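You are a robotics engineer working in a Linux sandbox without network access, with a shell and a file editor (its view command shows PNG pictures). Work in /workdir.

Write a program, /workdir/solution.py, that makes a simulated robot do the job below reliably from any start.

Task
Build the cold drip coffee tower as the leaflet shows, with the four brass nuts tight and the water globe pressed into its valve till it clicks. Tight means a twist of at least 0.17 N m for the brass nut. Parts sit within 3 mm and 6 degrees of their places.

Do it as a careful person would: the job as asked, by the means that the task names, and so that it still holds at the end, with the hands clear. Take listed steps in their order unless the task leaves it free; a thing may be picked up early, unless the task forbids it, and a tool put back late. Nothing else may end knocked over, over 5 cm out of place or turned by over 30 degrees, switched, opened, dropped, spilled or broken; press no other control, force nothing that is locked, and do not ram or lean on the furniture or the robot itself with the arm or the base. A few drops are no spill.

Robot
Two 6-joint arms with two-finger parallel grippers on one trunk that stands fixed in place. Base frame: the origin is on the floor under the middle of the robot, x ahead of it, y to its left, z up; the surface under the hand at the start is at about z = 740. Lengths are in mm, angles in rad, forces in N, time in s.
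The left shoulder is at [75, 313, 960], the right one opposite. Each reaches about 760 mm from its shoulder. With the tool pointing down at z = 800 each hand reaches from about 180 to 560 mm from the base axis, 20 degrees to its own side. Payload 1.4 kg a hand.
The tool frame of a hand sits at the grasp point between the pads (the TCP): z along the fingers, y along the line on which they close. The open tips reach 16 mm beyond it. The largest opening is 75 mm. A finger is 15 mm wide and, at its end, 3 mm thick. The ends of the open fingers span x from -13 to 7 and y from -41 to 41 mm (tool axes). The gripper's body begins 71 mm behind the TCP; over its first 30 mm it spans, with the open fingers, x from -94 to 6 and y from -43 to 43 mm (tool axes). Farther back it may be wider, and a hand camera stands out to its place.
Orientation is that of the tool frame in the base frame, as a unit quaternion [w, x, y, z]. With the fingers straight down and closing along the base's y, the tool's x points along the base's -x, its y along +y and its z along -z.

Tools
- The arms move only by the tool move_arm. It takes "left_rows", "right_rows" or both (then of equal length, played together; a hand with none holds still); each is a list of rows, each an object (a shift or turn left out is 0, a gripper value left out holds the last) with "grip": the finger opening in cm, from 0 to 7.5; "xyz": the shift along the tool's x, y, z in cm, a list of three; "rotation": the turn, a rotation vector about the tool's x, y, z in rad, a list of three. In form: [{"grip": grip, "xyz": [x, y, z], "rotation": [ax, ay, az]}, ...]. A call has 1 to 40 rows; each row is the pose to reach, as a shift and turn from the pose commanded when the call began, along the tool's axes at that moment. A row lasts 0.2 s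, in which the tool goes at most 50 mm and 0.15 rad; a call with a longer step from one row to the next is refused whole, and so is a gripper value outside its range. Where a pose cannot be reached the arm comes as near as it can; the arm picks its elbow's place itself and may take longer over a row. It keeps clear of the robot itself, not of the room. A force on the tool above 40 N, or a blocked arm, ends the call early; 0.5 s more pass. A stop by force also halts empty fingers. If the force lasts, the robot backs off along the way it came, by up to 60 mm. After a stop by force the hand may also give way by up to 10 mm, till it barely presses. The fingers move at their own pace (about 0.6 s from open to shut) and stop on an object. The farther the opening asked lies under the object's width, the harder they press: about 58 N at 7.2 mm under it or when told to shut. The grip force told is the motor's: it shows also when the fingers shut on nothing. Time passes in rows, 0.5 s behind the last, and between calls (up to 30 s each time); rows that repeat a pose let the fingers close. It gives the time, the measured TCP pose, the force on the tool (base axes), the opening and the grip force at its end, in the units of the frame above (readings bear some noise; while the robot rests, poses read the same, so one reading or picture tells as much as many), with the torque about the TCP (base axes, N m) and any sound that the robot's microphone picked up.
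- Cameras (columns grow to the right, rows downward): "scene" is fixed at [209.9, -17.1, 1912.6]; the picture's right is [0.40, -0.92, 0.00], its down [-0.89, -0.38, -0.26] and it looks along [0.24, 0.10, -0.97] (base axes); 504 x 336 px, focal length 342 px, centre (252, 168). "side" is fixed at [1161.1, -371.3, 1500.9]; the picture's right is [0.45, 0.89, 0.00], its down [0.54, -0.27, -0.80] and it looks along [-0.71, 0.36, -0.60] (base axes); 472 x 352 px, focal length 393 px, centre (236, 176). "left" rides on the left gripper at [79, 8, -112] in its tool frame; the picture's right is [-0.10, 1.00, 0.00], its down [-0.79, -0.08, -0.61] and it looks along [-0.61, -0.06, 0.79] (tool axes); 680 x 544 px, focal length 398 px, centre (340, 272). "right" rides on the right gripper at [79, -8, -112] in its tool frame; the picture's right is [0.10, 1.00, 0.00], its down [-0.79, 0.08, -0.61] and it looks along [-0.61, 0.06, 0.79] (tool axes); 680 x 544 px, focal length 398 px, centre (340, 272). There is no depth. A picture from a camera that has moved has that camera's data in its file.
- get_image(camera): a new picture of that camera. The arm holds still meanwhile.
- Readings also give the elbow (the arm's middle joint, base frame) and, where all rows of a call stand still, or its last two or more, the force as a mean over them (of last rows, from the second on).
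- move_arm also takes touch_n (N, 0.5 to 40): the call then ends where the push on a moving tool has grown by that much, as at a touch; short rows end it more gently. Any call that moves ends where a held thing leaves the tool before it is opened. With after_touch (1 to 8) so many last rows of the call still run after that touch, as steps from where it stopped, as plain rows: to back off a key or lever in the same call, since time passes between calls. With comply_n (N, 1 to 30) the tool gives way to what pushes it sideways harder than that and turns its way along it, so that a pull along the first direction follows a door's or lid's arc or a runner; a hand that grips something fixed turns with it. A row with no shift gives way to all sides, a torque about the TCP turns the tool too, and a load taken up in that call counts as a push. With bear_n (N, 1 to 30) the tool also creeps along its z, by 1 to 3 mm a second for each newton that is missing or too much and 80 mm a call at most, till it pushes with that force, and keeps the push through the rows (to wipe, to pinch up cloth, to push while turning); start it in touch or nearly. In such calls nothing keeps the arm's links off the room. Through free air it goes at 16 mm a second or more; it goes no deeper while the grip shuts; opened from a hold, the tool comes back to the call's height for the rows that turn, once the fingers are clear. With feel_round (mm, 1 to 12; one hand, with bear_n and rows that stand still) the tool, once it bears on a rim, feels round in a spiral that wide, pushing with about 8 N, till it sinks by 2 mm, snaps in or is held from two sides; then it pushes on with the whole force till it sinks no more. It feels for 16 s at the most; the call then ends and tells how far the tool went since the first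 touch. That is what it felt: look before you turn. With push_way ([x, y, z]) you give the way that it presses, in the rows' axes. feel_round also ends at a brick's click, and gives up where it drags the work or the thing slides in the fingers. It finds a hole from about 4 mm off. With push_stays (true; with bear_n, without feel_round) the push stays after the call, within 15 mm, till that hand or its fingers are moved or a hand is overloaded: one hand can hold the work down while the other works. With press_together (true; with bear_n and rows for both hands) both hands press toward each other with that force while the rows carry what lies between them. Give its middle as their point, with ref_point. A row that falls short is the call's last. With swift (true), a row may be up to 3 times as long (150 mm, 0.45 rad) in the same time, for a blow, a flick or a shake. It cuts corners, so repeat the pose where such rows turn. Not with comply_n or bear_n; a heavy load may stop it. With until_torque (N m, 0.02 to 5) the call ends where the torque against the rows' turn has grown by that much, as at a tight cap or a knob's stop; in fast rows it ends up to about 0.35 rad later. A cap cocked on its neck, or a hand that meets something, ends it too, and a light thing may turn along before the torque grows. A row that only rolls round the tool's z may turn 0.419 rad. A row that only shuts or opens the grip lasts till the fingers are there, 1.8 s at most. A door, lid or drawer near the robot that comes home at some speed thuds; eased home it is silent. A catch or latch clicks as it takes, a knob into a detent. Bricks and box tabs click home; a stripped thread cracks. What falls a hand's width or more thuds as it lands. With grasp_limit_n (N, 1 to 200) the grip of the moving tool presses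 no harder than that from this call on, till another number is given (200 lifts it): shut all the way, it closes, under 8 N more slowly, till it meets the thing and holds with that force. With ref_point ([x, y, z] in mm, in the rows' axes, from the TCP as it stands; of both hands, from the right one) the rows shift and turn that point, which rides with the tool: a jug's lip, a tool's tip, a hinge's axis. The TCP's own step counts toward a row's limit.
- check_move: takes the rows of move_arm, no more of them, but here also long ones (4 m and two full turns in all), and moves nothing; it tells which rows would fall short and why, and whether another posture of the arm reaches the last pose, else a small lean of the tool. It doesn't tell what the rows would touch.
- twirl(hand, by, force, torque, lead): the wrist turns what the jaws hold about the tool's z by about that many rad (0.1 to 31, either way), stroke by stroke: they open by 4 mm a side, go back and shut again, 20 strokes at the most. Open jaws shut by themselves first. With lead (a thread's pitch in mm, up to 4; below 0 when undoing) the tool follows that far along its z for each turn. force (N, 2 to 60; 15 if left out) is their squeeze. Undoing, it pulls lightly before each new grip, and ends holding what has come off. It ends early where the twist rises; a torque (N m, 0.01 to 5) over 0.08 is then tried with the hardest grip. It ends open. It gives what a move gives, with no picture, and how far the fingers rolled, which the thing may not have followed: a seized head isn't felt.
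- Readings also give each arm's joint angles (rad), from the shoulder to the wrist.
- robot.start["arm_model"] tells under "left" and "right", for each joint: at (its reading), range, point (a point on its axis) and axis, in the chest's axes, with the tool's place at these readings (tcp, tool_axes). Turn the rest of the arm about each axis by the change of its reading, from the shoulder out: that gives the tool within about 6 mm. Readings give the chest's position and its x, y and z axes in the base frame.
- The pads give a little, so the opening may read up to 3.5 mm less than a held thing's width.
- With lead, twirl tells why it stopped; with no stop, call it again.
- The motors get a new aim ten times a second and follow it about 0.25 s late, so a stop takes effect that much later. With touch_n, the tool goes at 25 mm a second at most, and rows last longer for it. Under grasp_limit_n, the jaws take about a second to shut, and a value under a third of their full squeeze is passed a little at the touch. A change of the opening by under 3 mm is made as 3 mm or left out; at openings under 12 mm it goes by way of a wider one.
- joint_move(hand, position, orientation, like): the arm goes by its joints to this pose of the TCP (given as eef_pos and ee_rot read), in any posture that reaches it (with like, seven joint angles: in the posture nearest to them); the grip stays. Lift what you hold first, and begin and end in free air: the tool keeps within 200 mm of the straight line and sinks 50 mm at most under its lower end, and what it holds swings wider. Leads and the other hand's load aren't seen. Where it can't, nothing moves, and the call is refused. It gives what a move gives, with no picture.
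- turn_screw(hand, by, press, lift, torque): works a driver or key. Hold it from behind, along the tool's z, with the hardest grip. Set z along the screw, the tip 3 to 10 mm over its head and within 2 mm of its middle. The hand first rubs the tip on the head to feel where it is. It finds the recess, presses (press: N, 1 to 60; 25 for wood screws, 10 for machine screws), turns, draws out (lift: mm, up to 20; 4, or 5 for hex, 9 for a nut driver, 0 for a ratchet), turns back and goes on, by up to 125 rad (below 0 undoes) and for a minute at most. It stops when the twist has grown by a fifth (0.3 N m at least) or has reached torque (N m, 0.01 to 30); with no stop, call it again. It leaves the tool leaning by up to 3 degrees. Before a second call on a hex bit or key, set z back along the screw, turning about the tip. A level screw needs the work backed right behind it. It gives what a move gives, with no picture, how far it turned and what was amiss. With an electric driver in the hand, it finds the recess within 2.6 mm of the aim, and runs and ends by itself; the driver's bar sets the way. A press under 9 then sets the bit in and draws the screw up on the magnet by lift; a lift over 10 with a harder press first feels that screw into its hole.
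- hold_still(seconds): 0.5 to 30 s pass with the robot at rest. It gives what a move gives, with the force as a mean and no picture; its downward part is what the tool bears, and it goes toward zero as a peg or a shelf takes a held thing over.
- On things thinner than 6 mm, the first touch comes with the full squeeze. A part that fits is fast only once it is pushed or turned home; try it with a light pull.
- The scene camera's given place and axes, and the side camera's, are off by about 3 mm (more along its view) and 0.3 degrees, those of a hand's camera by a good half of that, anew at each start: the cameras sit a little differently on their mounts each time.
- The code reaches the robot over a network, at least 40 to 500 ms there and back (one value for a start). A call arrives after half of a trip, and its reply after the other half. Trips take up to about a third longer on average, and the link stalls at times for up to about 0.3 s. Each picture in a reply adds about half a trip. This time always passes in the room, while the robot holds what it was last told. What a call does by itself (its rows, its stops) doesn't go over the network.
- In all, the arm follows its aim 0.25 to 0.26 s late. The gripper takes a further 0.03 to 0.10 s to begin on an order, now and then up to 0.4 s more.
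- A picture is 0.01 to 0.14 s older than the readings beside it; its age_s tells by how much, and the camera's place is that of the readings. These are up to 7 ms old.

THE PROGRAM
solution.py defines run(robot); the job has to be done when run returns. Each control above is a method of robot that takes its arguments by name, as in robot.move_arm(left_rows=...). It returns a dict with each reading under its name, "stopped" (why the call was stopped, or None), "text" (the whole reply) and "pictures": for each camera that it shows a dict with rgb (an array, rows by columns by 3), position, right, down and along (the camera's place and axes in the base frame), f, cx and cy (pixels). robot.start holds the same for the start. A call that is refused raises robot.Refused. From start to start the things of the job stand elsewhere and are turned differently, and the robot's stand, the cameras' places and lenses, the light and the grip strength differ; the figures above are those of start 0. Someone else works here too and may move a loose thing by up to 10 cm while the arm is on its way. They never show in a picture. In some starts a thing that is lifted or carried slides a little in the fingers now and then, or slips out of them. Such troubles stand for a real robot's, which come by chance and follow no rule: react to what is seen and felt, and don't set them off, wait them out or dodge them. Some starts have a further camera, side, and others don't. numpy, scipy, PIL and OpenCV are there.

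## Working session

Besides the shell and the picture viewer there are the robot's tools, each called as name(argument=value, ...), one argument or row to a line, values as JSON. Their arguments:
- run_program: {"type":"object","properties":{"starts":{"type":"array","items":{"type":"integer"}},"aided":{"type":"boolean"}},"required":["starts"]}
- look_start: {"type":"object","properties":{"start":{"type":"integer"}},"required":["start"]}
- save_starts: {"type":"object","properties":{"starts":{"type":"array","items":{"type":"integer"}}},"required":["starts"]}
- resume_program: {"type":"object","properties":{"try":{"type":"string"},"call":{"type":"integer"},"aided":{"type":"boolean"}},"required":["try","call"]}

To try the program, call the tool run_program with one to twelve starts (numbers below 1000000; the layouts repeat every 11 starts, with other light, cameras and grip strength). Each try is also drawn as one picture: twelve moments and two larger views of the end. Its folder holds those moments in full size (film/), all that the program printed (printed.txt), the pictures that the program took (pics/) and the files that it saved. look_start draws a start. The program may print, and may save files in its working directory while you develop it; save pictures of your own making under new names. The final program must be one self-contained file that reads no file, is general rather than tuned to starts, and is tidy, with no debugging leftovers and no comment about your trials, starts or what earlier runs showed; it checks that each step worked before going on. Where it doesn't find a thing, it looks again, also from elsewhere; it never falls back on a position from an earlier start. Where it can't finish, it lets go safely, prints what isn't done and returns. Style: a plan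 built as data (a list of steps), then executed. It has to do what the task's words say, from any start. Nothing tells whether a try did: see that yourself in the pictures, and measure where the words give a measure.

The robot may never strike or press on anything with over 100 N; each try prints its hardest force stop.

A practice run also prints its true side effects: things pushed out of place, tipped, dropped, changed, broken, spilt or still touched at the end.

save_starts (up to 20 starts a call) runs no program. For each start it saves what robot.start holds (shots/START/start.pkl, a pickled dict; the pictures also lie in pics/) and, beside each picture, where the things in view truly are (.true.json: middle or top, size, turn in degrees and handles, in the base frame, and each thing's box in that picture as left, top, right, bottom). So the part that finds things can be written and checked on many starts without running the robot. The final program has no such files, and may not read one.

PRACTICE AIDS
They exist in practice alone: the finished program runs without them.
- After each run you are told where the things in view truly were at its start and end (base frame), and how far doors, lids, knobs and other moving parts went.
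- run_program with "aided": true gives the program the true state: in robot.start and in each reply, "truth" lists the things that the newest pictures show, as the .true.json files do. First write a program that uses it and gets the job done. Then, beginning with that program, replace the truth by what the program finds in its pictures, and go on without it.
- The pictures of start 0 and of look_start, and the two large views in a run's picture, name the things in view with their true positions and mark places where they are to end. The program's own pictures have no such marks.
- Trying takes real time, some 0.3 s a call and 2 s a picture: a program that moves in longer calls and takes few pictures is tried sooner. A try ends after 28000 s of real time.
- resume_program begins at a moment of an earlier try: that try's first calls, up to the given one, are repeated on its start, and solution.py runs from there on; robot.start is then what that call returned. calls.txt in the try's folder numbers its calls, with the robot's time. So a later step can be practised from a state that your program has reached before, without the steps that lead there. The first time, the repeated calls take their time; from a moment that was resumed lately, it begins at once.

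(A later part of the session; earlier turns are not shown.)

```bash
cd /workdir && cat src/f_arm.py src/g_room.py src/h_find.py
```

```text
# ---------------------------------------------------------------------------------- the arms

def clearances(points, obstacles):
    """For each row of points, a lower bound of its distance from the obstacles, up to 60 mm."""
    flat, least = points.reshape(-1, 3), np.full(points.shape[0] * points.shape[1], 60.0)
    for solid, T in obstacles:
        offset = flat - apply(T, solid.middle)
        near = np.einsum("ij,ij->i", offset, offset) < (solid.radius + 60) ** 2
        if near.any():
            least[near] = np.minimum(least[near], solid.distance(apply(inv(T), flat[near])))
    return least.reshape(points.shape[:2]).min(1)


def between(A, B, share):
    return pose(A[:3, :3] @ exp(share * log(inv(A) @ B))[:3, :3], A[:3, 3] + share * (B[:3, 3] - A[:3, 3]))


class Arm:
    """Moves one arm. Poses are true ones; joint vectors are readings, which lie off the command under load."""

    FRICTION = np.array([4.4, 12.0, 9.0, 8.0, 6.8, 6.8]) / 1000
    STIFFNESS = np.array([80.0, 80, 80, 10, 10, 10]) * 1000
    LEVER = np.array([450.0, 450, 400, 300, 220, 150])
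    MARGIN = 28.0

    def __init__(self, world, side):
        self.world, self.side, self.model = world, side, ArmModel(world.belief, side)
        self.camera = Body(world.belief, side, None, self.model, mount(side), [1.2] * 3 + [0.003] * 3)
        self.fingers, self.palm, self.wrist = {s: finger_shape(s) for s in (1, -1)}, palm_shape(side), wrist_shape()
        self.links = link_shape((0, 0, 0), (0, 0, UPPER_ARM)), link_shape((-30, 0, 0), FOREARM)
        self.held, self.command, self.in_step, self.bias = None, None, False, np.zeros(6)

    def read(self, reply):
        q = np.delete(reply[self.side + "_joint angles"], 2)
        tcp, S = forward(self.side, q)[:3, 3], screws(self.side, q)
        J = S[:3] + np.cross(S[3:].T, tcp).T
        self.model.moved_to(q + J.T @ np.linalg.solve(J @ J.T + 1e5 * np.eye(3), reply[self.side + "_eef_pos"] - tcp))
        self.opening, self.force = reply[self.side + "_gripper_width"], np.array(reply[self.side + "_ft_force"])
        self.torque = np.array(reply[self.side + "_torque"])

    @property
    def q(self):
        return self.model.q

    def pose(self):
        return self.model.pose()

    def pieces(self, q=None, opening=None):
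        """The shapes of the arm, from the shoulder out, with their poses."""
        F, half = self.model.frames(q), (self.opening if opening is None else opening) / 2
        return [(self.links[0], F[1]), (self.links[1], F[2]), (self.wrist, F[3]), (self.palm, F[6])] + \
               [(finger, F[6] @ at(0, s * half, 0)) for s, finger in self.fingers.items()]

    def clearance(self, qs, obstacles, opening=None, load=None, which=np.s_[1:]):
        """How far pieces of the arm and its load (a shape and its pose in the tool frame) stay from the obstacles."""
        rows = []
        for q in qs:
            pieces = self.pieces(q, opening)
            pieces = pieces[which] + ([(load[0], pieces[3][1] @ load[1])] if load else [])
            rows.append(np.vstack([apply(T, shape.skin()) for shape, T in pieces]))
        return clearances(np.array(rows), obstacles)

    def route(self, goal):
        """Waypoints from here to the goal that keep clear of everything, by a lazy roadmap."""
        obstacles, load = self.world.obstacles(self), self.held and (self.held.shape, self.held.T)
        ends = np.array([self.q, goal])
        slack = self.clearance(ends, obstacles, load=load) - 3

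        def clear(a, b):
            qs = np.linspace(a, b, int(np.linalg.norm((b - a) * self.LEVER) / 18) + 2)
            away = np.linalg.norm((qs[:, None] - ends) * self.LEVER, axis=2)
            needed = np.minimum((slack + 0.12 * away).min(1), self.MARGIN)
            return (self.clearance(qs, obstacles, load=load) >= needed).all()

        nodes, known, rng = list(ends), {}, np.random.default_rng(0)
        tips = np.array([forward(self.side, q)[:3, 3] for q in ends])
        for spread in (0, 0.5, 0.5, 1, 1, 1.5):
            for _ in range(90 if spread else 0):
                T = forward(self.side, ends[0] + (ends[1] - ends[0]) * np.clip(rng.uniform(-0.3, 1.3), 0, 1))
                T = shifted(T, spread * rng.uniform((-200, -130, -30), (40, 130, 200)))
                T = T @ exp(spread * np.r_[0, 0, 0, 0, rng.uniform(-0.6, 0.2), 0])
                q, room = inverse(self.side, T)
                within = 200 < T[0, 3] < tips[:, 0].max() + 30 and abs(T[1, 3]) < max(np.abs(tips[:, 1]).max(), 480)
                if room > 0.06 and within and self.clearance([q], obstacles, load=load)[0] > self.MARGIN:
                    nodes.append(q)
            cost = np.linalg.norm((np.array(nodes)[:, None] - nodes) * self.LEVER, axis=2) + 60
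            for _ in range(60):
                for (i, j), free in known.items():
                    cost[i, j] = cost[j, i] = cost[i, j] * free
                before, way = dijkstra(cost, indices=1, return_predecessors=True)[1], [0]
                while way[-1] not in (1, -9999):
                    way.append(before[way[-1]])
                if way[-1] != 1:
                    break
                for leg in zip(way, way[1:]):
                    if leg not in known:
                        known[leg] = clear(nodes[leg[0]], nodes[leg[1]])
                    if not known[leg]:
                        break
                else:
                    return [nodes[i] for i in way]
        raise Trouble(f"no clear way for the {self.side} arm")

    def send(self, commands, grip=None, **options):
        """Plays joint commands as rows, one for each (more where a step is too long)."""
        poses, last = [], self.command
        for q in commands:
            step = log(inv(forward(self.side, last)) @ forward(self.side, q))
            n = int(max(np.linalg.norm(step[:3]) / 44, np.linalg.norm(step[3:]) / 0.135)) + 1
            poses += [(k, forward(self.side, k)) for k in np.linspace(last, q, n + 1)[1:]]
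            last = q
        for first in range(0, len(poses), 40):
            back, batch = inv(forward(self.side, self.command)), poses[first:first + 40]
            rows = [{"xyz": (x[:3] / 10).tolist(), "rotation": x[3:].tolist()} for x in (log(back @ T) for _, T in batch)]
            for row in rows if grip is not None else ():
                row["grip"] = float(np.clip(grip, 0, 75)) / 10
            reply = self.world.call("move_arm", **{self.side + "_rows": rows}, **options)
            self.command = batch[-1][0]
            if reply["stopped"] or "out of reach" in reply["text"]:
                self.command, self.in_step = self.q, False
                break
        return reply

    def synchronise(self):
        """After a stop the robot's own command is unknown; this sets it to where the arm stands."""
        if not self.in_step:
            self.command, T = self.q, forward(self.side, self.q)
            self.world.call("joint_move", hand=self.side, position=T[:3, 3].tolist(),
                            orientation=np.roll(Rotation.from_matrix(T[:3, :3]).as_quat(), 1).tolist())
            self.in_step = True

    def bend(self, q, force, point):
        """How far the command must lie beyond the joints for a point of the tool to exert a force."""
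        return screws(self.side, q).T @ np.r_[force, np.cross(apply(forward(self.side, q), point), force)] / self.STIFFNESS

    def holding(self, q, push=(0, 0, 0)):
        """The command that holds the joints at q, with the load, while the load or the fingertips push."""
        point, weight = (self.held.T[:3, 3], self.held.kind.weight) if self.held else (TIPS, 0)
        return q + self.bias + self.bend(q, weight * UP + push, point)

    def follow(self, qs, push=None, **options):
        """Leads the joints through these readings, commanding beyond them by what the friction takes."""
        start = trail = self.q
        commands = []
        for q, force in zip(qs, np.broadcast_to(0 if push is None else push, (len(qs), 3))):
            trail = np.clip(trail, q - 0.002, q + 0.002)
            commands.append(self.holding(q, force) + self.FRICTION * (q - trail) / 0.002)
        reply = self.send(commands + commands[-1:], **options)
        if push is None and not reply["stopped"]:
            self.bias += 0.2 * np.clip(qs[-1] - self.q, -0.01, 0.01) * (np.abs(qs[-1] - start) > 0.02)
        return reply

    def shake(self, T, push=(0, 0, 0)):
        """Rocks the joints, less and less, so that their friction lets them come to rest at a pose."""
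        command, rock = self.holding(self.reach(T), push), self.FRICTION * (1, 1, -1, -1, -1, 1)
        self.send([command] + [command + rock * size * (-1) ** k for k, size in enumerate(np.linspace(2.1, 1, 8))] + [command])

    def settle(self, T, point, within=0.7):
        """Brings a point of the tool to its place in free air as exactly as the joints allow."""
        for _ in range(3):
            self.shake(T)
            miss = apply(self.pose(), point) - apply(T, point)
            if np.linalg.norm(miss * (1, 1, 0.4)) < within:
                return
            self.bias += 0.6 * np.clip(self.reach(T) - self.q, -0.02, 0.02)

    def reach(self, T):
        q, room = self.model.solve(T)
        if room < 0.02:
            raise Trouble(f"a place is beyond the {self.side} arm")
        return q

    def travel(self, T, **options):
        """Goes to a pose through free air."""
        self.synchronise()
        way, qs = self.route(self.reach(T)), []
        for a, b in zip(way, way[1:]):
            n = int(np.linalg.norm((b - a) * self.LEVER) / 45) + 3
            qs += [a + (b - a) * (1 - np.cos(np.pi * k / n)) / 2 for k in range(1, n + 1)]
        if self.follow(qs, **options)["stopped"]:
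            raise Trouble(f"the {self.side} arm was stopped on its way")

    def line(self, *poses, step=12.0, **options):
        """Moves the tool along straight lines, by so many mm a row."""
        qs, A = [], self.pose()
        for B in poses:
            x = log(inv(A) @ B)
            n = int(max(np.linalg.norm(x[:3]), 150 * np.linalg.norm(x[3:])) / step) + 1
            qs += [self.reach(between(A, B, k / n)) for k in range(1, n + 1)]
            A = B
        return self.follow(qs, **options)

    def grip(self, opening):
        """Moves the fingers while the joints are at ease."""
        return self.send([self.holding(self.q)] * 3, grip=opening)


# ---------------------------------------------------------------------------------- the room

class World:
    """The robot, its cameras and the things on the table."""

    def __init__(self, robot):
        self.robot, self.belief, self.bodies = robot, Belief(), []
        self.arms = {side: Arm(self, side) for side in SIDE}
        self.cameras = {side: arm.camera for side, arm in self.arms.items()}
        self.views = {name: View(picture) for name, picture in robot.start["pictures"].items()}
        for name, picture in robot.start["pictures"].items():
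            if name not in SIDE:
                axes = Rotation.from_matrix(np.array([picture["right"], picture["down"], picture["along"]]).T)
                self.cameras[name] = Body(self.belief, name, None, None, pose(axes.as_matrix(), picture["position"]),
                                          [3, 3, 5] + [0.005] * 3)
        self.table = Solid(box((-200, 1500), (-1200, 1200), (TABLE - 300, TABLE)))
        self.furniture = [self.table, Solid(box((-100, 115), (-420, 420), (TABLE, 1010)))]
        for arm in self.arms.values():
            arm.read(robot.start)

    def call(self, name, **arguments):
        reply = getattr(self.robot, name)(**arguments)
        for arm in self.arms.values() if "left_eef_pos" in reply else ():
            arm.read(reply)
        return reply

    def add(self, name, carrier, T, sigma):
        body = Body(self.belief, name, KINDS[name].shape, carrier, T, sigma)
        body.kind, body.fitted = KINDS[name], False
        self.bodies.append(body)
        return body

    def all(self, name):
        return [body for body in self.bodies if body.name == name]

    def other(self, arm):
        return next(other for other in self.arms.values() if other is not arm)

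    def obstacles(self, arm=None, but=()):
        """Solids with their poses; with an arm, those that it could hit, the other arm among them."""
        pieces = [(body.shape, body.pose()) for body in self.bodies if body not in but and not (arm and body is arm.held)]
        pieces += self.other(arm).pieces() if arm else []
        return [(solid, np.eye(4)) for solid in self.furniture if solid not in but] + \
               [(solid, T) for shape, T in pieces for solid in shape.solids]

    def screens(self, camera, body, arms=None):
        """What may hide a body from a camera at this pose; arms, if given, are their pieces."""
        pieces = [(other.shape, other.pose()) for other in self.bodies if other is not body]
        pieces += arms or [piece for arm in self.arms.values() for piece in arm.pieces()]
        back = inv(camera)
        target = apply(back @ body.pose(), body.shape.skin())
        middle = (target.min(0) + target.max(0)) / 2
        size = np.linalg.norm(target - middle, axis=1).max() + 40
        solids = [(solid, back @ T) for shape, T in pieces for solid in shape.solids if solid.opaque]
        points = np.array([apply(T, solid.middle) for solid, T in solids])
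        shares = np.clip(points @ middle / (middle @ middle), 0, 1)
        apart = np.linalg.norm(points - np.outer(shares, middle), axis=1) - shares * size
        return [screen for screen, gap in zip(solids, apart) if gap < screen[0].radius]

    def in_sight(self, name, body, camera=None, arms=None):
        """The edge samples of a body that a camera should see."""
        camera = self.cameras[name].pose() if camera is None else camera
        return self.views[name].visible(body.shape, inv(camera) @ body.pose(), self.screens(camera, body, arms))

    def picture(self, name):
        self.views[name] = View(self.call("get_image", camera=name)["pictures"][name])

    def observe(self, name, body):
        camera = self.cameras[name]
        return observe(self.views[name], camera, body, self.screens(camera.pose(), body))

    def look(self, name, *wanted):
        """Takes a picture, gets its bearings from the large things in it, and returns the wanted ones that it found."""
        self.picture(name)
        marks = [body for body in self.bodies if body.kind.landmark and body not in wanted]
        marks = sorted(((len(self.in_sight(name, body)), body) for body in marks), key=lambda mark: -mark[0])
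        for count, body in marks[:5]:
            if count > 60:
                self.observe(name, body)
        return [body for body in wanted if self.observe(name, body)]


# ---------------------------------------------------------------------------- finding things

LOOSE = ["base", "pillar rack", "glass rack", "shelf", "shelf", "carafe", "lid", "filter", "nut", "nut", "nut", "nut"]
RACKS = {"pillar rack": [(name, (x, y, 19)) for name, y in (("dark pillar", -25), ("pale pillar", 25)) for x in SLOTS],
         "glass rack": [("cup", (-82, 0, 40)), ("valve", (0, 0, 40)), ("globe", (82, 0, 40))]}
ON_TABLE = [9, 9, 0.15, 0.001, 0.001, 0.06]
IN_RACK = [0.5, 0.5, 0.2, 0.006, 0.006, 0.02]


def park(arm):
    s = SIDE[arm.side]
    arm.travel(hand_pose((215, -s * 500, 1020), -s * 0.9, 0.35), grip=75)


def vantage(world, arm, body, point=None, skip=0):
    """A free pose of a hand whose camera sees much of a body, or of the part of it around a point."""
    middle = apply(body.pose(), body.shape.skin().mean(0)) if point is None else point
    obstacles, other, lens = world.obstacles(arm), world.other(arm).pieces(), world.views[arm.side]
    radial = np.arctan2(*(middle - shoulder(arm.side))[1::-1])
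    rng, choices = np.random.default_rng(skip), []
    for k in range(900):
        T = hand_pose((0, 0, 0), radial + rng.uniform(-0.9, 0.9), rng.uniform(0, 1.3))
        C, distance = T @ arm.camera.T, rng.uniform(220, 400)
        ray = unit(np.r_[(rng.uniform((160, 80), (520, 170)) - lens.centre) / lens.f, 1])
        T = shifted(T, middle - C[:3, :3] @ ray * distance - C[:3, 3])
        q, room = arm.model.solve(T)
        if room > 0.15 and T[0, 3] > 200 and arm.clearance([q], obstacles, 75)[0] > 45:
            edges = world.in_sight(arm.side, body, T @ arm.camera.T, other + arm.pieces(q, 75))
            seen = np.sum(np.linalg.norm(apply(body.pose(), edges[:, :3]) - middle, axis=1) < (200 if point is None else 60))
            choices.append((seen / distance / (1 + np.linalg.norm(q - arm.q) / 6), k, T))
            if len(choices) == 30:
                break
    if not choices:
        raise Trouble(f"no view of the {body.name} for the {arm.side} hand")
    return max(choices)[2]


def candidates(world, camera, name, middle, reach, but=()):
    """Places of a kind of thing in a camera's last picture that no known thing takes up."""
    taken = [(solid, T) for solid, T in world.obstacles(but=[*but, *world.furniture])]
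    found = world.views[camera].sweep(KINDS[name].shape, world.cameras[camera].pose(), middle, reach)
    return [T for merit, T in found[:12] if merit > 0.6 and clearances(apply(T, [[(0, 0, 5)]]), taken)[0] > 5]


def survey(world):
    """Finds everything on the table, and lets each hand learn its errors from a few views."""
    unknown = Solid(box((280, 1000), (-600, 600), (TABLE, TABLE + 175)))
    world.furniture.append(unknown)
    for arm in world.arms.values():
        park(arm)
    world.furniture.remove(unknown)
    world.picture("scene")
    for name in LOOSE:
        places = candidates(world, "scene", name, (570, 0), (310, 580))
        if not places:
            raise Trouble(f"a {name} is nowhere to be seen")
        body = world.add(name, None, places[0], ON_TABLE)
        for part, spot in RACKS.get(name, ()):
            world.add(part, body, at(*spot), IN_RACK)
        world.observe("scene", body)
    world.edge = world.views["scene"].table_edge(world.cameras["scene"].pose())
    behind = max(apply(shelf.pose(), shelf.shape.skin())[:, 0].max() for shelf in world.all("shelf")) + 15
    world.furniture.append(Solid(np.vstack([box((behind, 1100), (80, 600), (TABLE,)), box((behind + 90, 1100), (80, 600), (1050,))])))
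    for side, names in (("left", ("base", "pillar rack", "shelf")), ("right", ("base", "glass rack", "lid"))):
        arm = world.arms[side]
        for name in names:
            arm.travel(vantage(world, arm, world.all(name)[0]))
            world.look(side, *[body for body in world.bodies if not body.kind.landmark and len(world.in_sight(side, body)) > 30])
        park(arm)
```

```bash
cd /workdir && cat dev/common.py dev/x3.py dev/an.py dev/cal.py dev/fake.py dev/build.py dev/m.py
```

```text
import sys, pickle, time, traceback
np.set_printoptions(precision=2, suppress=True, linewidth=200)
class Tap:
    "counts and logs the robot's calls"
    def __init__(s, robot):
        s.r, s.start, s.Refused, s.log, s.n, s.clock = robot, robot.start, robot.Refused, [], 0, 0
    def __getattr__(s, name):
        def f(**k):
            s.n += 1
            r = getattr(s.r, name)(**k)
            s.clock = r.get('clock', s.clock)
            s.log.append((s.n, name, k, {a: b for a, b in r.items() if a != 'pictures'}))
            return r
        return f
    def save(s):
        pickle.dump(s.log, open('log.pkl', 'wb'))
def true_things(robot):
    tr = {}
    for t in robot.start['truth']:
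        if all(np.linalg.norm(np.subtract(t['centre'], u['centre'])) > 5 for u in tr.get(t['name'], [])):
            tr.setdefault(t['name'], []).append(t)
    return tr
def aim(side, target, dist, heading, tilt, uv=(340, 130)):
    T = hand_pose((0, 0, 0), heading, tilt); C = T @ mount(side)
    d = unit(C[:3, :3] @ [(uv[0] - 340) / 398.5, (uv[1] - 272) / 398.5, 1])
    return shifted(T, np.array(target) - d * dist - C[:3, 3])
def guarded(f):
    def run(robot):
        out = sys.stdout; sys.stdout = open('out.txt', 'w', buffering=1); tap = Tap(robot); t = time.time()
        try: f(tap)
        except Exception: traceback.print_exc(file=sys.stdout); traceback.print_exc(limit=-2, file=out)
        tap.save(); print('calls', tap.n, 'clock', tap.clock, 'real', round(time.time() - t), file=out); sys.stdout = out
    return run
SHOTS = []
def note(*a): print(f'[{TAP.n} t{TAP.clock:.0f}]', *[round(float(x), 2) if isinstance(x, (float, np.floating)) else x for x in a])
def report(view, camera, body, fit, screens):
    ok = fit is not None and fit.score >= body.kind.least and fit.surprise <= 40
    exp0 = inv(camera.pose()) @ body.pose()
    d = camera.pose()[:3, :3] @ (fit.X[:3, 3] - exp0[:3, 3]) if fit else None
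    print(f'      {camera.name} {body.name}', 'ok' if ok else 'NO', f'{fit.score:.2f} s{fit.surprise:.0f} n{len(fit.points)} d{d.round(1)}' if fit else '')
    X = fit.X if fit else exp0; e = view.visible(body.shape, X, screens)
    SHOTS.append(dict(n=TAP.n, cam=camera.name, name=body.name, ok=ok, X=X, exp=exp0, C=camera.pose(), score=fit.score if fit else 0, px=view.trace(e, X)[0].astype(np.float32), screens=[(s.hull.points[s.hull.vertices].astype(np.float32), T) for s, T in screens]))
def guarded(f):
    def run(robot):
        global TAP
        out = sys.stdout; sys.stdout = open('out.txt', 'w', buffering=1); TAP = tap = Tap(robot); t = time.time()
        try: f(tap)
        except Exception as e: traceback.print_exc(file=sys.stdout); print(repr(e), file=out)
        tap.save(); pickle.dump(SHOTS, open('shots.pkl', 'wb')); print('calls', tap.n, 'clock', tap.clock, 'real', round(time.time() - t), file=out); sys.stdout = out
    return run
@guarded
def run(robot):
    w = World(robot); survey(w); note('edge', w.edge)
    for h, names in (('right', ['carafe', 'nut', 'filter', 'lid', 'cup', 'valve', 'globe']), ('left', ['nut', 'pillar rack'])):
        arm = w.arms[h]
        for name in names:
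            for k in range(2):
                b = w.all(name)[k if name == 'nut' else 0]
                try: arm.travel(vantage(w, arm, b, skip=k + 1))
                except Trouble as e: note(e); continue
                note(name); w.look(h, b)
        park(arm)
    for b in w.bodies: note(b.name, b.pose()[:3, 3], np.degrees(yaw_of(b.pose())))
from core import *
import pickle,json,glob,time
np.set_printoptions(precision=3,suppress=True,linewidth=170)
def cam_pose(p): return pose(Rotation.from_matrix(np.array([p['right'],p['down'],p['along']]).T).as_matrix(),p['position'])
def pic(f):
    p=json.load(open(f[:-3]+'json'));p['rgb']=np.ascontiguousarray(cv2.imread(f)[:,:,::-1]);return p
def truth(tr,name,j=0,z=740):
    t=[t for t in tr if t['name']==name][j];return at(*t['centre'][:2],z,np.radians(t['yaw']))
def start_truth(s):
    T={}
    for f in sorted(glob.glob(f'/workdir/shots/{s%11}/pics/*.true.json'))[::-1]:
        for t in json.load(open(f))['things']: T.setdefault((t['name'],tuple(t['centre'])),t)
    return list(T.values())
def draw(view,items,sc=2,im=None,screens=(),col=(255,0,255)):
    im=cv2.resize(view.rgb[:,:,::-1],None,fx=sc,fy=sc,interpolation=cv2.INTER_CUBIC) if im is None else im
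    for sh,X in items:
        for u in view.trace(view.visible(sh,X,screens),X)[0]: cv2.circle(im,tuple(np.round(((u+.5)*sc-.5)*16).astype(int)),12,col,-1,cv2.LINE_AA,4)
    return im
def sheet(ims,cols,out='/workdir/v/a.png'):
    H=max(i.shape[0] for i in ims);W=max(i.shape[1] for i in ims)
    ims=[cv2.copyMakeBorder(i,0,H-i.shape[0],0,W-i.shape[1],0) for i in ims]
    while len(ims)%cols: ims.append(ims[0]*0)
    cv2.imwrite(out,np.vstack([np.hstack(ims[i:i+cols]) for i in range(0,len(ims),cols)]))
def rectify(view,X,box,ppm=6,origin=(0,0,0),axes=((1,0,0),(0,1,0)),grid=0):
    xs=np.arange(box[0],box[1],1/ppm);ys=np.arange(box[3],box[2],-1/ppm);G=np.stack(np.meshgrid(xs,ys),-1).reshape(-1,2)
    M=view.project(apply(X,G@np.array(axes,float)+origin)).reshape(len(ys),len(xs),2).astype(np.float32)
    im=cv2.remap(np.ascontiguousarray(view.rgb[:,:,::-1]),M[...,0],M[...,1],cv2.INTER_CUBIC)
    if grid:
        for y in range(int(np.ceil(box[2]/grid))*grid,box[3],grid):
            r=int((box[3]-y)*ppm);im[r:r+1,::6]=(0,0,255);cv2.putText(im,str(y),(0,r),0,.4,(0,0,255))
        for x in range(int(np.ceil(box[0]/grid))*grid,box[1],grid): im[::6,int((x-box[0])*ppm)]=(0,0,255)
    return im
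def edge_score(v,sh,X,screens=()):
    e=v.visible(sh,X,screens)
    if len(e)==0: return 0,0
    d,w=v.match(*v.trace(e,X),2);return np.sum(w*np.exp(-d*d/(2*.6**2))),len(e)
def tune(make,p,views,keys=None,steps=(1,.5,.25,.1),sig=(3,3,.3,.003,.003,.05)):
    "views: [view, X, screens]"
    exp0=[e[1].copy() for e in views]
    def tot(p):
        sh=make(**p);a=np.sum([edge_score(v,sh,X,sc) for v,X,sc in views],0);return a[0]/a[1]
    for st in steps:
      for rep in range(2):
        sh=make(**p)
        if sig is not None:
          for e,X0 in zip(views,exp0):
            f=e[0].refine(sh,e[1],X0,np.diag(np.square(sig)),e[2],(4,3,2))
            if f: e[1]=f.X
        b=tot(p)
        for key in keys or p:
            for sg in(1,-1):
                while True:
                    q=dict(p);q[key]+=sg*st;c=tot(q)
                    if c<=b: break
                    p,b=q,c
    print(round(b,3),{k:round(v,2) for k,v in p.items()},flush=True)
    return p
from an import *
blk=Solid(box((-200,200),(8,200),(40,60)))
def calibrate(run,s):
    "camera poses of all hand pictures of an exploration run, from base and shelves"
    B,S=base_shape(),shelf_shape();bel=Belief();L=pickle.load(open(f'/workdir/runs/{run}_start{s}/log.pkl','rb'))
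    tr=start_truth(s);arms={h:ArmModel(bel,h) for h in SIDE};cams={h:Body(bel,'cam',None,arms[h],mount(h),[1.2]*3+[.003]*3) for h in SIDE}
    bodies=[Body(bel,n,sh,None,truth(tr,n,j),[.5,.5,.2,.001,.001,.01]) for n,j,sh in(('stone tower base',0,B),('tower shelf',0,S),('tower shelf',1,S))]
    out={}
    for rep in range(2):
      for f in sorted(glob.glob(f'/workdir/runs/{run}_start{s}/pics/*.png')):
        h=f[:-4].split('_')[-1]
        if h not in SIDE or '000_' in f: continue
        p=pic(f);v=View(p);arms[h].moved_to(inverse(h,cam_pose(p)@inv(mount(h)))[0]);n=0
        for b in bodies:
            X=inv(cams[h].pose())@b.pose();u=v.project(X[:3,3])
            if 20<u[0]<660 and 0<u[1]<230 and X[2,3]>50: n+=observe(v,cams[h],b,[(blk,np.eye(4))])[0]
        out[f.split('/')[-1][:-4]]=(v,cams[h].pose(),n)
    return out,tr
def side(v,C,p,box,ppm=5,grid=10):
    d=np.array([p[0],p[1],0])-C[:3,3];d[2]=0;d=unit(d)
    return rectify(v,inv(C),box,ppm,(p[0],p[1],740),((d[1],-d[0],0),(0,0,1)),grid)
"kinematic stand-in for the robot: no pictures but those of a recorded run; for testing planners"
from an import *
class Fake:
    class Refused(Exception): pass
    def __init__(s,start):
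        s.start=pickle.load(open(f'/workdir/shots/{start}/start.pkl','rb'));s.st=start
        s.q={h:np.delete(s.start[h+'_joint angles'],2) for h in SIDE};s.w={h:75 for h in SIDE};s.t=0
    def reply(s):
        r=dict(stopped=None,text='',clock=s.t)
        for h in SIDE: r.update({h+'_joint angles':np.insert(s.q[h],2,0),h+'_eef_pos':forward(h,s.q[h])[:3,3],h+'_gripper_width':s.w[h],h+'_ft_force':np.zeros(3),h+'_torque':np.zeros(3),h+'_grip_force':0})
        return r
    def joint_move(s,hand,position,orientation):
        s.q[hand]=inverse(hand,pose(Rotation.from_quat(np.roll(orientation,-1)).as_matrix(),position))[0];return s.reply()
    def move_arm(s,**k):
        for h in SIDE:
            if h+'_rows' in k:
                r=k[h+'_rows'][-1];s.q[h]=inverse(h,forward(h,s.q[h])@exp(np.r_[np.array(r['xyz'])*10,r['rotation']]))[0];s.w[h]=r.get('grip',s.w[h]/10)*10;s.t+=.2*len(k[h+'_rows'])+.7
        return s.reply()
    def get_image(s,camera):
        if camera=='scene': return dict(pictures={camera:pic(sorted(glob.glob(f'/workdir/runs/008_start{s.st}/pics/*_scene.png'))[1])})
        p=dict(s.start['pictures'][camera]);p['rgb']=p['rgb']*0;return dict(pictures={camera:p})
#!/usr/bin/env python3
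"build.py [tail.py]: src/*.py -> dev/core.py ; solution.py = core + dev tail, or the final file"
import glob,sys
src=''.join(open(f).read() for f in sorted(glob.glob('/workdir/src/*.py')))
open('/workdir/dev/core.py','w').write(src)
if len(sys.argv)>1:
    tail='' if sys.argv[1]=='final' else '\n\n'+''.join(open(f).read() for f in sys.argv[1:])
    open('/workdir/solution.py','w').write(src.rstrip()+'\n'+tail)
#!/usr/bin/env python3
"montage: m.py out cols scale [crop=x0,y0,x1,y1] files..."
import sys,cv2,numpy as np,os
out,cols,sc=sys.argv[1],int(sys.argv[2]),float(sys.argv[3]);fs=sys.argv[4:];crop=None
ims=[]
for f in fs:
    if f.startswith('crop='): crop=[int(v) for v in f[5:].split(',')];continue
    im=cv2.imread(f)
    if crop: im=im[crop[1]:crop[3],crop[0]:crop[2]]
    im=cv2.resize(im,None,fx=sc,fy=sc,interpolation=cv2.INTER_CUBIC if sc>1 else cv2.INTER_AREA)
    cv2.putText(im,os.path.basename(f)[:-4],(3,14),0,.5,(0,255,255),1);ims.append(im)
H=max(i.shape[0] for i in ims);W=max(i.shape[1] for i in ims)
ims=[cv2.copyMakeBorder(i,0,H-i.shape[0],0,W-i.shape[1],0) for i in ims]
while len(ims)%cols: ims.append(ims[0]*0)
cv2.imwrite(out,np.vstack([np.hstack(ims[i:i+cols]) for i in range(0,len(ims),cols)]))
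```

run_program(
  starts=[0,4,7],
  aided=true,
)

```text
start 0: the program ran to its end; ended at 149 s after 55 calls; force stops 0; side effects: none; picture: runs/012_start0/film.png
truly, at the start (base frame, mm): stone tower base middle [507.0, 21.0, 754.0], turned -82.0 degrees; amber carafe middle [440.0, -147.0, 785.0], turned -102.0 degrees; dark pillar middle [390.0, 399.0, 825.0], turned -94.0 degrees; pale pillar middle [440.0, 396.0, 825.0], turned -94.0 degrees; dark pillar middle [386.0, 349.0, 825.0], turned -94.0 degrees; pale pillar middle [436.0, 346.0, 825.0], turned -94.0 degrees; dark pillar middle [383.0, 300.0, 825.0], turned -94.0 degrees; pale pillar middle [433.0, 296.0, 825.0], turned -94.0 degrees; dark pillar middle [379.0, 250.0, 825.0], turned -94.0 degrees; pale pillar middle [429.0, 246.0, 825.0], turned -94.0 degrees; tower shelf middle [635.0, 226.0, 746.0], turned -2.0 degrees; tower shelf middle [584.0, 385.0, 746.0], turned -7.0 degrees; glass grounds cup middle [659.0, -15.0, 796.0], turned -68.0 degrees; white filter disc middle [544.0, -144.0, 778.0], turned -71.0 degrees; brass drip valve middle [691.0, -90.0, 777.0], turned -68.0 degrees; globe lid middle [520.0, -346.0, 756.0], turned -79.0 degrees
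truly, at the end (base frame, mm): stone tower base middle [507.0, 21.0, 754.0], turned -82.0 degrees; amber carafe middle [440.0, -147.0, 785.0], turned -102.0 degrees; dark pillar middle [390.0, 399.0, 825.0], turned -94.0 degrees; pale pillar middle [440.0, 396.0, 825.0], turned -94.0 degrees; dark pillar middle [386.0, 349.0, 825.0], turned -94.0 degrees; pale pillar middle [436.0, 346.0, 825.0], turned -94.0 degrees; dark pillar middle [383.0, 300.0, 825.0], turned -94.0 degrees; pale pillar middle [433.0, 296.0, 825.0], turned -94.0 degrees; dark pillar middle [379.0, 250.0, 825.0], turned -94.0 degrees; pale pillar middle [429.0, 246.0, 825.0], turned -94.0 degrees; tower shelf middle [635.0, 226.0, 746.0], turned -2.0 degrees; tower shelf middle [584.0, 385.0, 746.0], turned -7.0 degrees; glass grounds cup middle [659.0, -15.0, 796.0], turned -68.0 degrees; white filter disc middle [544.0, -144.0, 778.0], turned -71.0 degrees; brass drip valve middle [691.0, -90.0, 777.0], turned -68.0 degrees; globe lid middle [520.0, -346.0, 756.0], turned -79.0 degrees
calls 55 clock 149.2 real 420

start 4: the program ran to its end; ended at 158 s after 57 calls; force stops 0; side effects: none; picture: runs/012_start4/film.png
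truly, at the start (base frame, mm): stone tower base middle [522.0, 19.0, 754.0], turned -106.0 degrees; amber carafe middle [388.0, -139.0, 785.0], turned -95.0 degrees; dark pillar middle [397.0, 405.0, 825.0], turned -96.0 degrees; pale pillar middle [447.0, 400.0, 825.0], turned -96.0 degrees; dark pillar middle [392.0, 355.0, 825.0], turned -96.0 degrees; pale pillar middle [442.0, 350.0, 825.0], turned -96.0 degrees; dark pillar middle [387.0, 305.0, 825.0], turned -96.0 degrees; pale pillar middle [437.0, 300.0, 825.0], turned -96.0 degrees; dark pillar middle [382.0, 255.0, 825.0], turned -96.0 degrees; pale pillar middle [432.0, 251.0, 825.0], turned -96.0 degrees; tower shelf middle [598.0, 202.0, 746.0], turned 0.0 degrees; tower shelf middle [589.0, 396.0, 746.0], turned -2.0 degrees; glass grounds cup middle [545.0, -156.0, 796.0], turned -91.0 degrees; white filter disc middle [393.0, -250.0, 778.0], turned -81.0 degrees; brass drip valve middle [544.0, -238.0, 777.0], turned -91.0 degrees; globe lid middle [407.0, -337.0, 756.0], turned -69.0 degrees
truly, at the end (base frame, mm): stone tower base middle [522.0, 19.0, 754.0], turned -106.0 degrees; amber carafe middle [388.0, -139.0, 785.0], turned -95.0 degrees; dark pillar middle [397.0, 405.0, 825.0], turned -96.0 degrees; pale pillar middle [447.0, 400.0, 825.0], turned -96.0 degrees; dark pillar middle [392.0, 355.0, 825.0], turned -96.0 degrees; pale pillar middle [442.0, 350.0, 825.0], turned -96.0 degrees; dark pillar middle [387.0, 305.0, 825.0], turned -96.0 degrees; pale pillar middle [437.0, 300.0, 825.0], turned -96.0 degrees; dark pillar middle [382.0, 255.0, 825.0], turned -96.0 degrees; pale pillar middle [432.0, 251.0, 825.0], turned -96.0 degrees; tower shelf middle [598.0, 202.0,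 746.0], turned 0.0 degrees; tower shelf middle [589.0, 396.0, 746.0], turned -2.0 degrees; glass grounds cup middle [545.0, -156.0, 796.0], turned -91.0 degrees; white filter disc middle [393.0, -250.0, 778.0], turned -81.0 degrees; brass drip valve middle [544.0, -238.0, 777.0], turned -91.0 degrees; globe lid middle [407.0, -337.0, 756.0], turned -69.0 degrees
calls 57 clock 158.3 real 432

start 7: the program ran to its end; ended at 150 s after 57 calls; force stops 0; side effects: none; picture: runs/012_start7/film.png
truly, at the start (base frame, mm): stone tower base middle [505.0, 37.0, 754.0], turned -79.0 degrees; amber carafe middle [449.0, -140.0, 785.0], turned -93.0 degrees; dark pillar middle [345.0, 347.0, 825.0], turned -89.0 degrees; pale pillar middle [395.0, 348.0, 825.0], turned -89.0 degrees; dark pillar middle [346.0, 297.0, 825.0], turned -89.0 degrees; pale pillar middle [396.0, 298.0, 825.0], turned -89.0 degrees; dark pillar middle [347.0, 247.0, 825.0], turned -89.0 degrees; pale pillar middle [397.0, 248.0, 825.0], turned -89.0 degrees; dark pillar middle [348.0, 197.0, 825.0], turned -89.0 degrees; pale pillar middle [398.0, 198.0, 825.0], turned -89.0 degrees; tower shelf middle [573.0, 222.0, 746.0], turned -5.0 degrees; tower shelf middle [564.0, 381.0, 746.0], turned -3.0 degrees; glass grounds cup middle [651.0, -120.0, 796.0], turned -98.0 degrees; white filter disc middle [525.0, -236.0, 778.0], turned -129.0 degrees; brass drip valve middle [640.0, -201.0, 777.0], turned -98.0 degrees; globe lid middle [462.0, -371.0, 756.0], turned -66.0 degrees
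truly, at the end (base frame, mm): stone tower base middle [505.0, 37.0, 754.0], turned -79.0 degrees; amber carafe middle [449.0, -140.0, 785.0], turned -93.0 degrees; dark pillar middle [345.0, 347.0, 825.0], turned -89.0 degrees; pale pillar middle [395.0, 348.0, 825.0], turned -89.0 degrees; dark pillar middle [346.0, 297.0, 825.0], turned -89.0 degrees; pale pillar middle [396.0, 298.0, 825.0], turned -89.0 degrees; dark pillar middle [347.0, 247.0, 825.0], turned -89.0 degrees; pale pillar middle [397.0, 248.0, 825.0], turned -89.0 degrees; dark pillar middle [348.0, 197.0, 825.0], turned -89.0 degrees; pale pillar middle [398.0, 198.0, 825.0], turned -89.0 degrees; tower shelf middle [573.0, 222.0, 746.0], turned -5.0 degrees; tower shelf middle [564.0, 381.0, 746.0], turned -3.0 degrees; glass grounds cup middle [651.0, -120.0, 796.0], turned -98.0 degrees; white filter disc middle [567.0, -163.0, 778.0], turned -129.0 degrees; brass drip valve middle [640.0, -201.0, 777.0], turned -98.0 degrees; globe lid middle [462.0, -371.0, 756.0], turned -66.0 degrees
calls 57 clock 150.0 real 407
```

```bash
cd /workdir && cat runs/012_start0/out.txt | cut -c1-110 | awk '{printf "%s | ", $0} NR%3==0{print ""}' | sed 's/  */ /g' | head -120
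```

```text
 scene base ok 0.88 s1 n541 d[ 0.5 1.5 -3.2] | scene pillar rack ok 0.75 s1 n230 d[-2.3 -7. -1.5] | scene glass rack ok 0.77 s1 n324 d[-4.3 3.2 -3.4] | 
 scene shelf ok 0.78 s1 n414 d[-4. -1.6 1.7] | scene shelf ok 0.75 s1 n414 d[-1.2 -2.4 -0.1] | scene carafe ok 0.77 s2 n189 d[10.4 -1. -2.8] | 
 scene lid ok 0.88 s0 n170 d[-0.7 0.5 -0.4] | scene filter ok 0.82 s0 n135 d[-2.7 -0.4 0.2] | scene nut ok 0.56 s0 n59 d[ 4. 0.7 -0.3] | 
 scene nut ok 0.70 s0 n60 d[ 3. -1.5 -0.4] | scene nut ok 0.75 s0 n59 d[ 4.6 -1.5 -0.4] | scene nut ok 0.87 s0 n60 d[ 2.6 1.6 -0.4] | 
 left base ok 0.79 s2 n558 d[9. 6.2 3.6] | left shelf ok 0.83 s6 n221 d[2.2 2.6 0.5] | left glass rack ok 0.78 s1 n206 d[-0.5 -1.4 0.7] | 
 left cup ok 0.58 s17 n298 d[0.2 2.1 0.4] | left valve NO 0.39 s1 n101 d[ 0.2 0.5 -0.1] | left carafe ok 0.49 s3 n82 d[ 1.5 -1.6 0.2] | 
 left filter ok 0.67 s0 n142 d[ 0.5 -0.3 0.1] | left shelf ok 0.86 s1 n414 d[ 1.9 -0.8 1.4] | left base ok 0.72 s2 n278 d[ 0.6 0.1 -1.1] | 
 left pillar rack ok 0.81 s1 n212 d[-0.7 0.5 0. ] | left pale pillar ok 0.88 s7 n172 d[-1.7 -0.3 0.8] | left shelf ok 0.81 s1 n158 d[-0.1 0.4 -0.2] | 
 left cup ok 0.57 s5 n83 d[-1.5 -0.5 0.9] | left nut NO 0.40 s4 n52 d[0.9 1.6 0.2] | left shelf ok 0.85 s6 n361 d[ 0.9 3.8 -0.5] | 
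 left shelf ok 0.88 s3 n188 d[1. 1.1 0.3] | right base ok 0.74 s1 n554 d[ 6.8 17.1 2.4] | right shelf ok 0.73 s0 n309 d[-0.1 0.4 -0. ] | 
 right shelf ok 0.77 s0 n168 d[0.3 0.2 0.2] | right pillar rack ok 0.81 s4 n203 d[-1. -0.8 -0.4] | right pale pillar ok 0.80 s2 n155 d[0.5 0.2 0.3] | 
 right cup NO 0.33 s3 n132 d[-0.3 0.5 0.3] | right valve ok 0.78 s30 n95 d[-0.7 3.9 0.1] | right nut ok 0.46 s2 n56 d[0.3 1.1 0.2] | 
 right glass rack ok 0.71 s12 n302 d[ 1.7 -6.8 -0.4] | right shelf ok 0.75 s3 n253 d[-1.7 0.1 0.4] | right shelf ok 0.87 s0 n116 d[ 0.4 0.1 -0.2] | 
 right base ok 0.83 s1 n82 d[0.1 0.2 0.3] | right cup ok 0.58 s12 n224 d[-1.7 0.3 0.3] | right valve ok 0.71 s19 n136 d[-1.4 1.2 0.2] | 
 right globe NO 0.28 s1 n239 d[-0.3 -0. -0.1] | right filter NO 0.40 s1 n40 d[-0.2 0.3 0.2] | right shelf ok 0.78 s8 n136 d[ 1.3 -3.6 -9.6] | 
 right base ok 0.68 s0 n149 d[ 0.3 0. -0.2] | right glass rack ok 0.87 s1 n79 d[-0.1 -0.9 0.5] | right carafe NO 0.44 s5 n104 d[-0.7 1.7 -0.1] | 
 right lid ok 0.81 s5 n168 d[ 0. -1.2 1.5] | right filter ok 0.64 s3 n142 d[-0.6 0.9 0.2] | [19 t50] edge 284.0 | 
[20 t54] carafe | right base ok 0.63 s1 n426 d[-2.3 -0.4 -0.4] | right glass rack ok 0.80 s3 n194 d[ 0.2 -0.9 0.9] | 
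 right shelf ok 0.73 s0 n126 d[-0.4 0.2 0. ] | right carafe ok 0.47 s5 n168 d[-0.9 0.5 1. ] | [22 t58] carafe | 
 right base ok 0.75 s1 n539 d[-1.7 0.2 -1.2] | right shelf ok 0.79 s2 n414 d[0. 1. 0.1] | right shelf ok 0.82 s2 n410 d[0.2 0.7 0.3] | 
 right glass rack ok 0.77 s0 n114 d[0.3 0.2 0.1] | right carafe ok 0.47 s3 n177 d[-0.1 0.5 0.4] | [24 t60] nut | 
 right base ok 0.77 s1 n422 d[-1.3 0.4 -0.5] | right shelf ok 0.79 s3 n362 d[0.2 0.4 0.4] | right shelf ok 0.78 s2 n278 d[0.2 0.3 0.5] | 
 right pale pillar ok 0.79 s2 n208 d[-0.4 -0.2 0.3] | right dark pillar ok 0.75 s2 n201 d[-0.2 0.1 0.4] | right nut NO 0.41 s0 n59 d[-0.4 -0.2 0. ] | 
[26 t63] nut | right base ok 0.66 s2 n359 d[ 1.1 -1.5 0.4] | right pillar rack ok 0.86 s1 n176 d[-0.4 0.1 0.2] | 
 right shelf ok 0.77 s2 n94 d[0.2 0.1 0.5] | right nut NO 0.42 s1 n59 d[ 0.7 0.5 -0. ] | [28 t68] filter | 
 right base ok 0.77 s3 n381 d[ 0.6 -1.2 -0.8] | right shelf ok 0.75 s1 n325 d[-0.1 0.2 0.3] | right glass rack ok 0.73 s6 n310 d[ 0.2 -1.3 0.2] | 
 right shelf ok 0.81 s1 n316 d[-0.5 0.2 0. ] | right filter ok 0.57 s6 n143 d[-0.3 0.6 0.5] | [30 t72] filter | 
 right glass rack ok 0.73 s2 n299 d[ 2. -1.1 1.5] | right base ok 0.89 s3 n141 d[-0.5 0.6 0. ] | right filter ok 0.62 s4 n142 d[-0.2 -0.4 1. ] | 
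[32 t74] lid | right glass rack ok 0.75 s9 n92 d[ 2.3 -4.8 0.7] | right lid ok 0.71 s0 n169 d[0.3 0.1 0.1] | 
[34 t77] lid | right glass rack ok 0.80 s3 n157 d[ 1.2 -2.3 -0.7] | right lid ok 0.70 s1 n169 d[-0.2 0.5 -0.1] | 
[36 t81] cup | right glass rack ok 0.76 s2 n212 d[ 0.3 -0.3 0.2] | right cup ok 0.51 s3 n298 d[-0.9 0.5 0.1] | 
[38 t85] cup | right shelf ok 0.84 s1 n267 d[ 1.3 -0.4 0.5] | right glass rack ok 0.65 s7 n127 d[ 0.5 -1.1 0.1] | 
 right shelf ok 0.84 s0 n123 d[-0.2 0.1 0.1] | right cup ok 0.60 s2 n298 d[-0.3 0.1 0.3] | [40 t87] valve | 
 right shelf ok 0.80 s0 n396 d[ 0.5 -0.1 -0. ] | right base ok 0.77 s3 n319 d[ 0.3 -0.6 -0.2] | right shelf ok 0.81 s1 n266 d[-0.3 -0. 0.3] | 
 right glass rack ok 0.72 s3 n247 d[ 0.6 0.3 -0.4] | right valve ok 0.83 s4 n139 d[ 0.3 0.9 -0.1] | [42 t90] valve | 
 right shelf ok 0.80 s1 n370 d[1.2 0.1 0.6] | right shelf ok 0.73 s0 n333 d[-0.1 -0. 0.1] | right base ok 0.83 s5 n235 d[ 0.8 -0.6 -0.2] | 
 right glass rack ok 0.72 s3 n186 d[ 0.4 0.1 -0.4] | right valve ok 0.79 s1 n136 d[-0. 0.2 0.1] | [44 t94] globe | 
 right glass rack ok 0.64 s0 n111 d[ 0.9 -0.3 0.8] | right globe NO 0.33 s7 n274 d[0.9 0.4 0.1] | [46 t96] globe | 
 right glass rack ok 0.73 s3 n124 d[-1.5 1.9 -0.2] | right globe NO 0.34 s1 n273 d[-0.1 0.4 -0.2] | [49 t110] nut | 
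 left base ok 0.77 s2 n348 d[-0.9 -3.1 -1. ] | left glass rack ok 0.89 s1 n101 d[-0.1 -0.7 0.1] | left nut NO 0.31 s2 n59 d[-1.6 -0.6 0.3] | 
[51 t113] nut | left base ok 0.81 s9 n281 d[ 2.3 1. -0.4] | left glass rack ok 0.86 s2 n206 d[ 0.2 -0.1 0.1] | 
 left nut NO 0.31 s3 n59 d[-1.1 -1.3 0.4] | [52 t113] no clear way for the left arm | [53 t144] pillar rack | 
 left base ok 0.71 s3 n226 d[ 1.3 4.5 -3.4] | left shelf ok 0.81 s2 n217 d[ 0.4 -0.5 -0.4] | left dark pillar ok 0.68 s4 n199 d[1. 0.7 0.4] | 
 left dark pillar ok 0.77 s2 n198 d[ 0.8 -0.2 0.2] | left dark pillar ok 0.79 s3 n197 d[ 0.9 -0.6 -0. ] | left pillar rack ok 0.69 s7 n215 d[-0. -0.9 -0.3] | 
[55 t149] base [504.89 11.96 739.34] 97.61 | [55 t149] pillar rack [408.74 313.62 740.13] -94.45 | [55 t149] dark pillar [378.15 241.14 759.3 ] -94.52 | 
[55 t149] dark pillar [382.32 290.85 759.22] -94.7 | [55 t149] dark pillar [386.14 340.91 759.16] -94.25 | [55 t149] dark pillar [389.64 390.34 759.1 ] -94.45 | 
[55 t149] pale pillar [427.83 237.5 759.4 ] -94.85 | [55 t149] pale pillar [431.73 286.76 759.14] -94.45 | [55 t149] pale pillar [435.61 336.61 759.11] -94.45 | 
[55 t149] pale pillar [439.49 386.46 759.09] -94.45 | [55 t149] glass rack [ 688.91 -103.7 740.02] -68.04 | [55 t149] cup [657.35 -25.86 780.28] -68.03 | 
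[55 t149] valve [ 687.52 -100.11 780.22] -68.32 | [55 t149] globe [ 719.52 -179.74 780.08] -68.04 | [55 t149] shelf [634.17 216.61 740.03] -2.68 | 
[55 t149] shelf [583.5 376.46 740.06] 172.97 | [55 t149] carafe [ 436.68 -156.3 740.14] 1.64 | [55 t149] lid [ 515.32 -357.01 740.02] -0.03 | 
[55 t149] filter [ 540.67 -153.5 740.22] 0.63 | [55 t149] nut [327.94 41.53 740. ] -0.01 | [55 t149] nut [359.82 -70.95 740. ] -0.01 | 
[55 t149] nut [389.35 -3.45 740. ] 0.01 | [55 t149] nut [416.56 148.34 740.04] -0.08 | 
```

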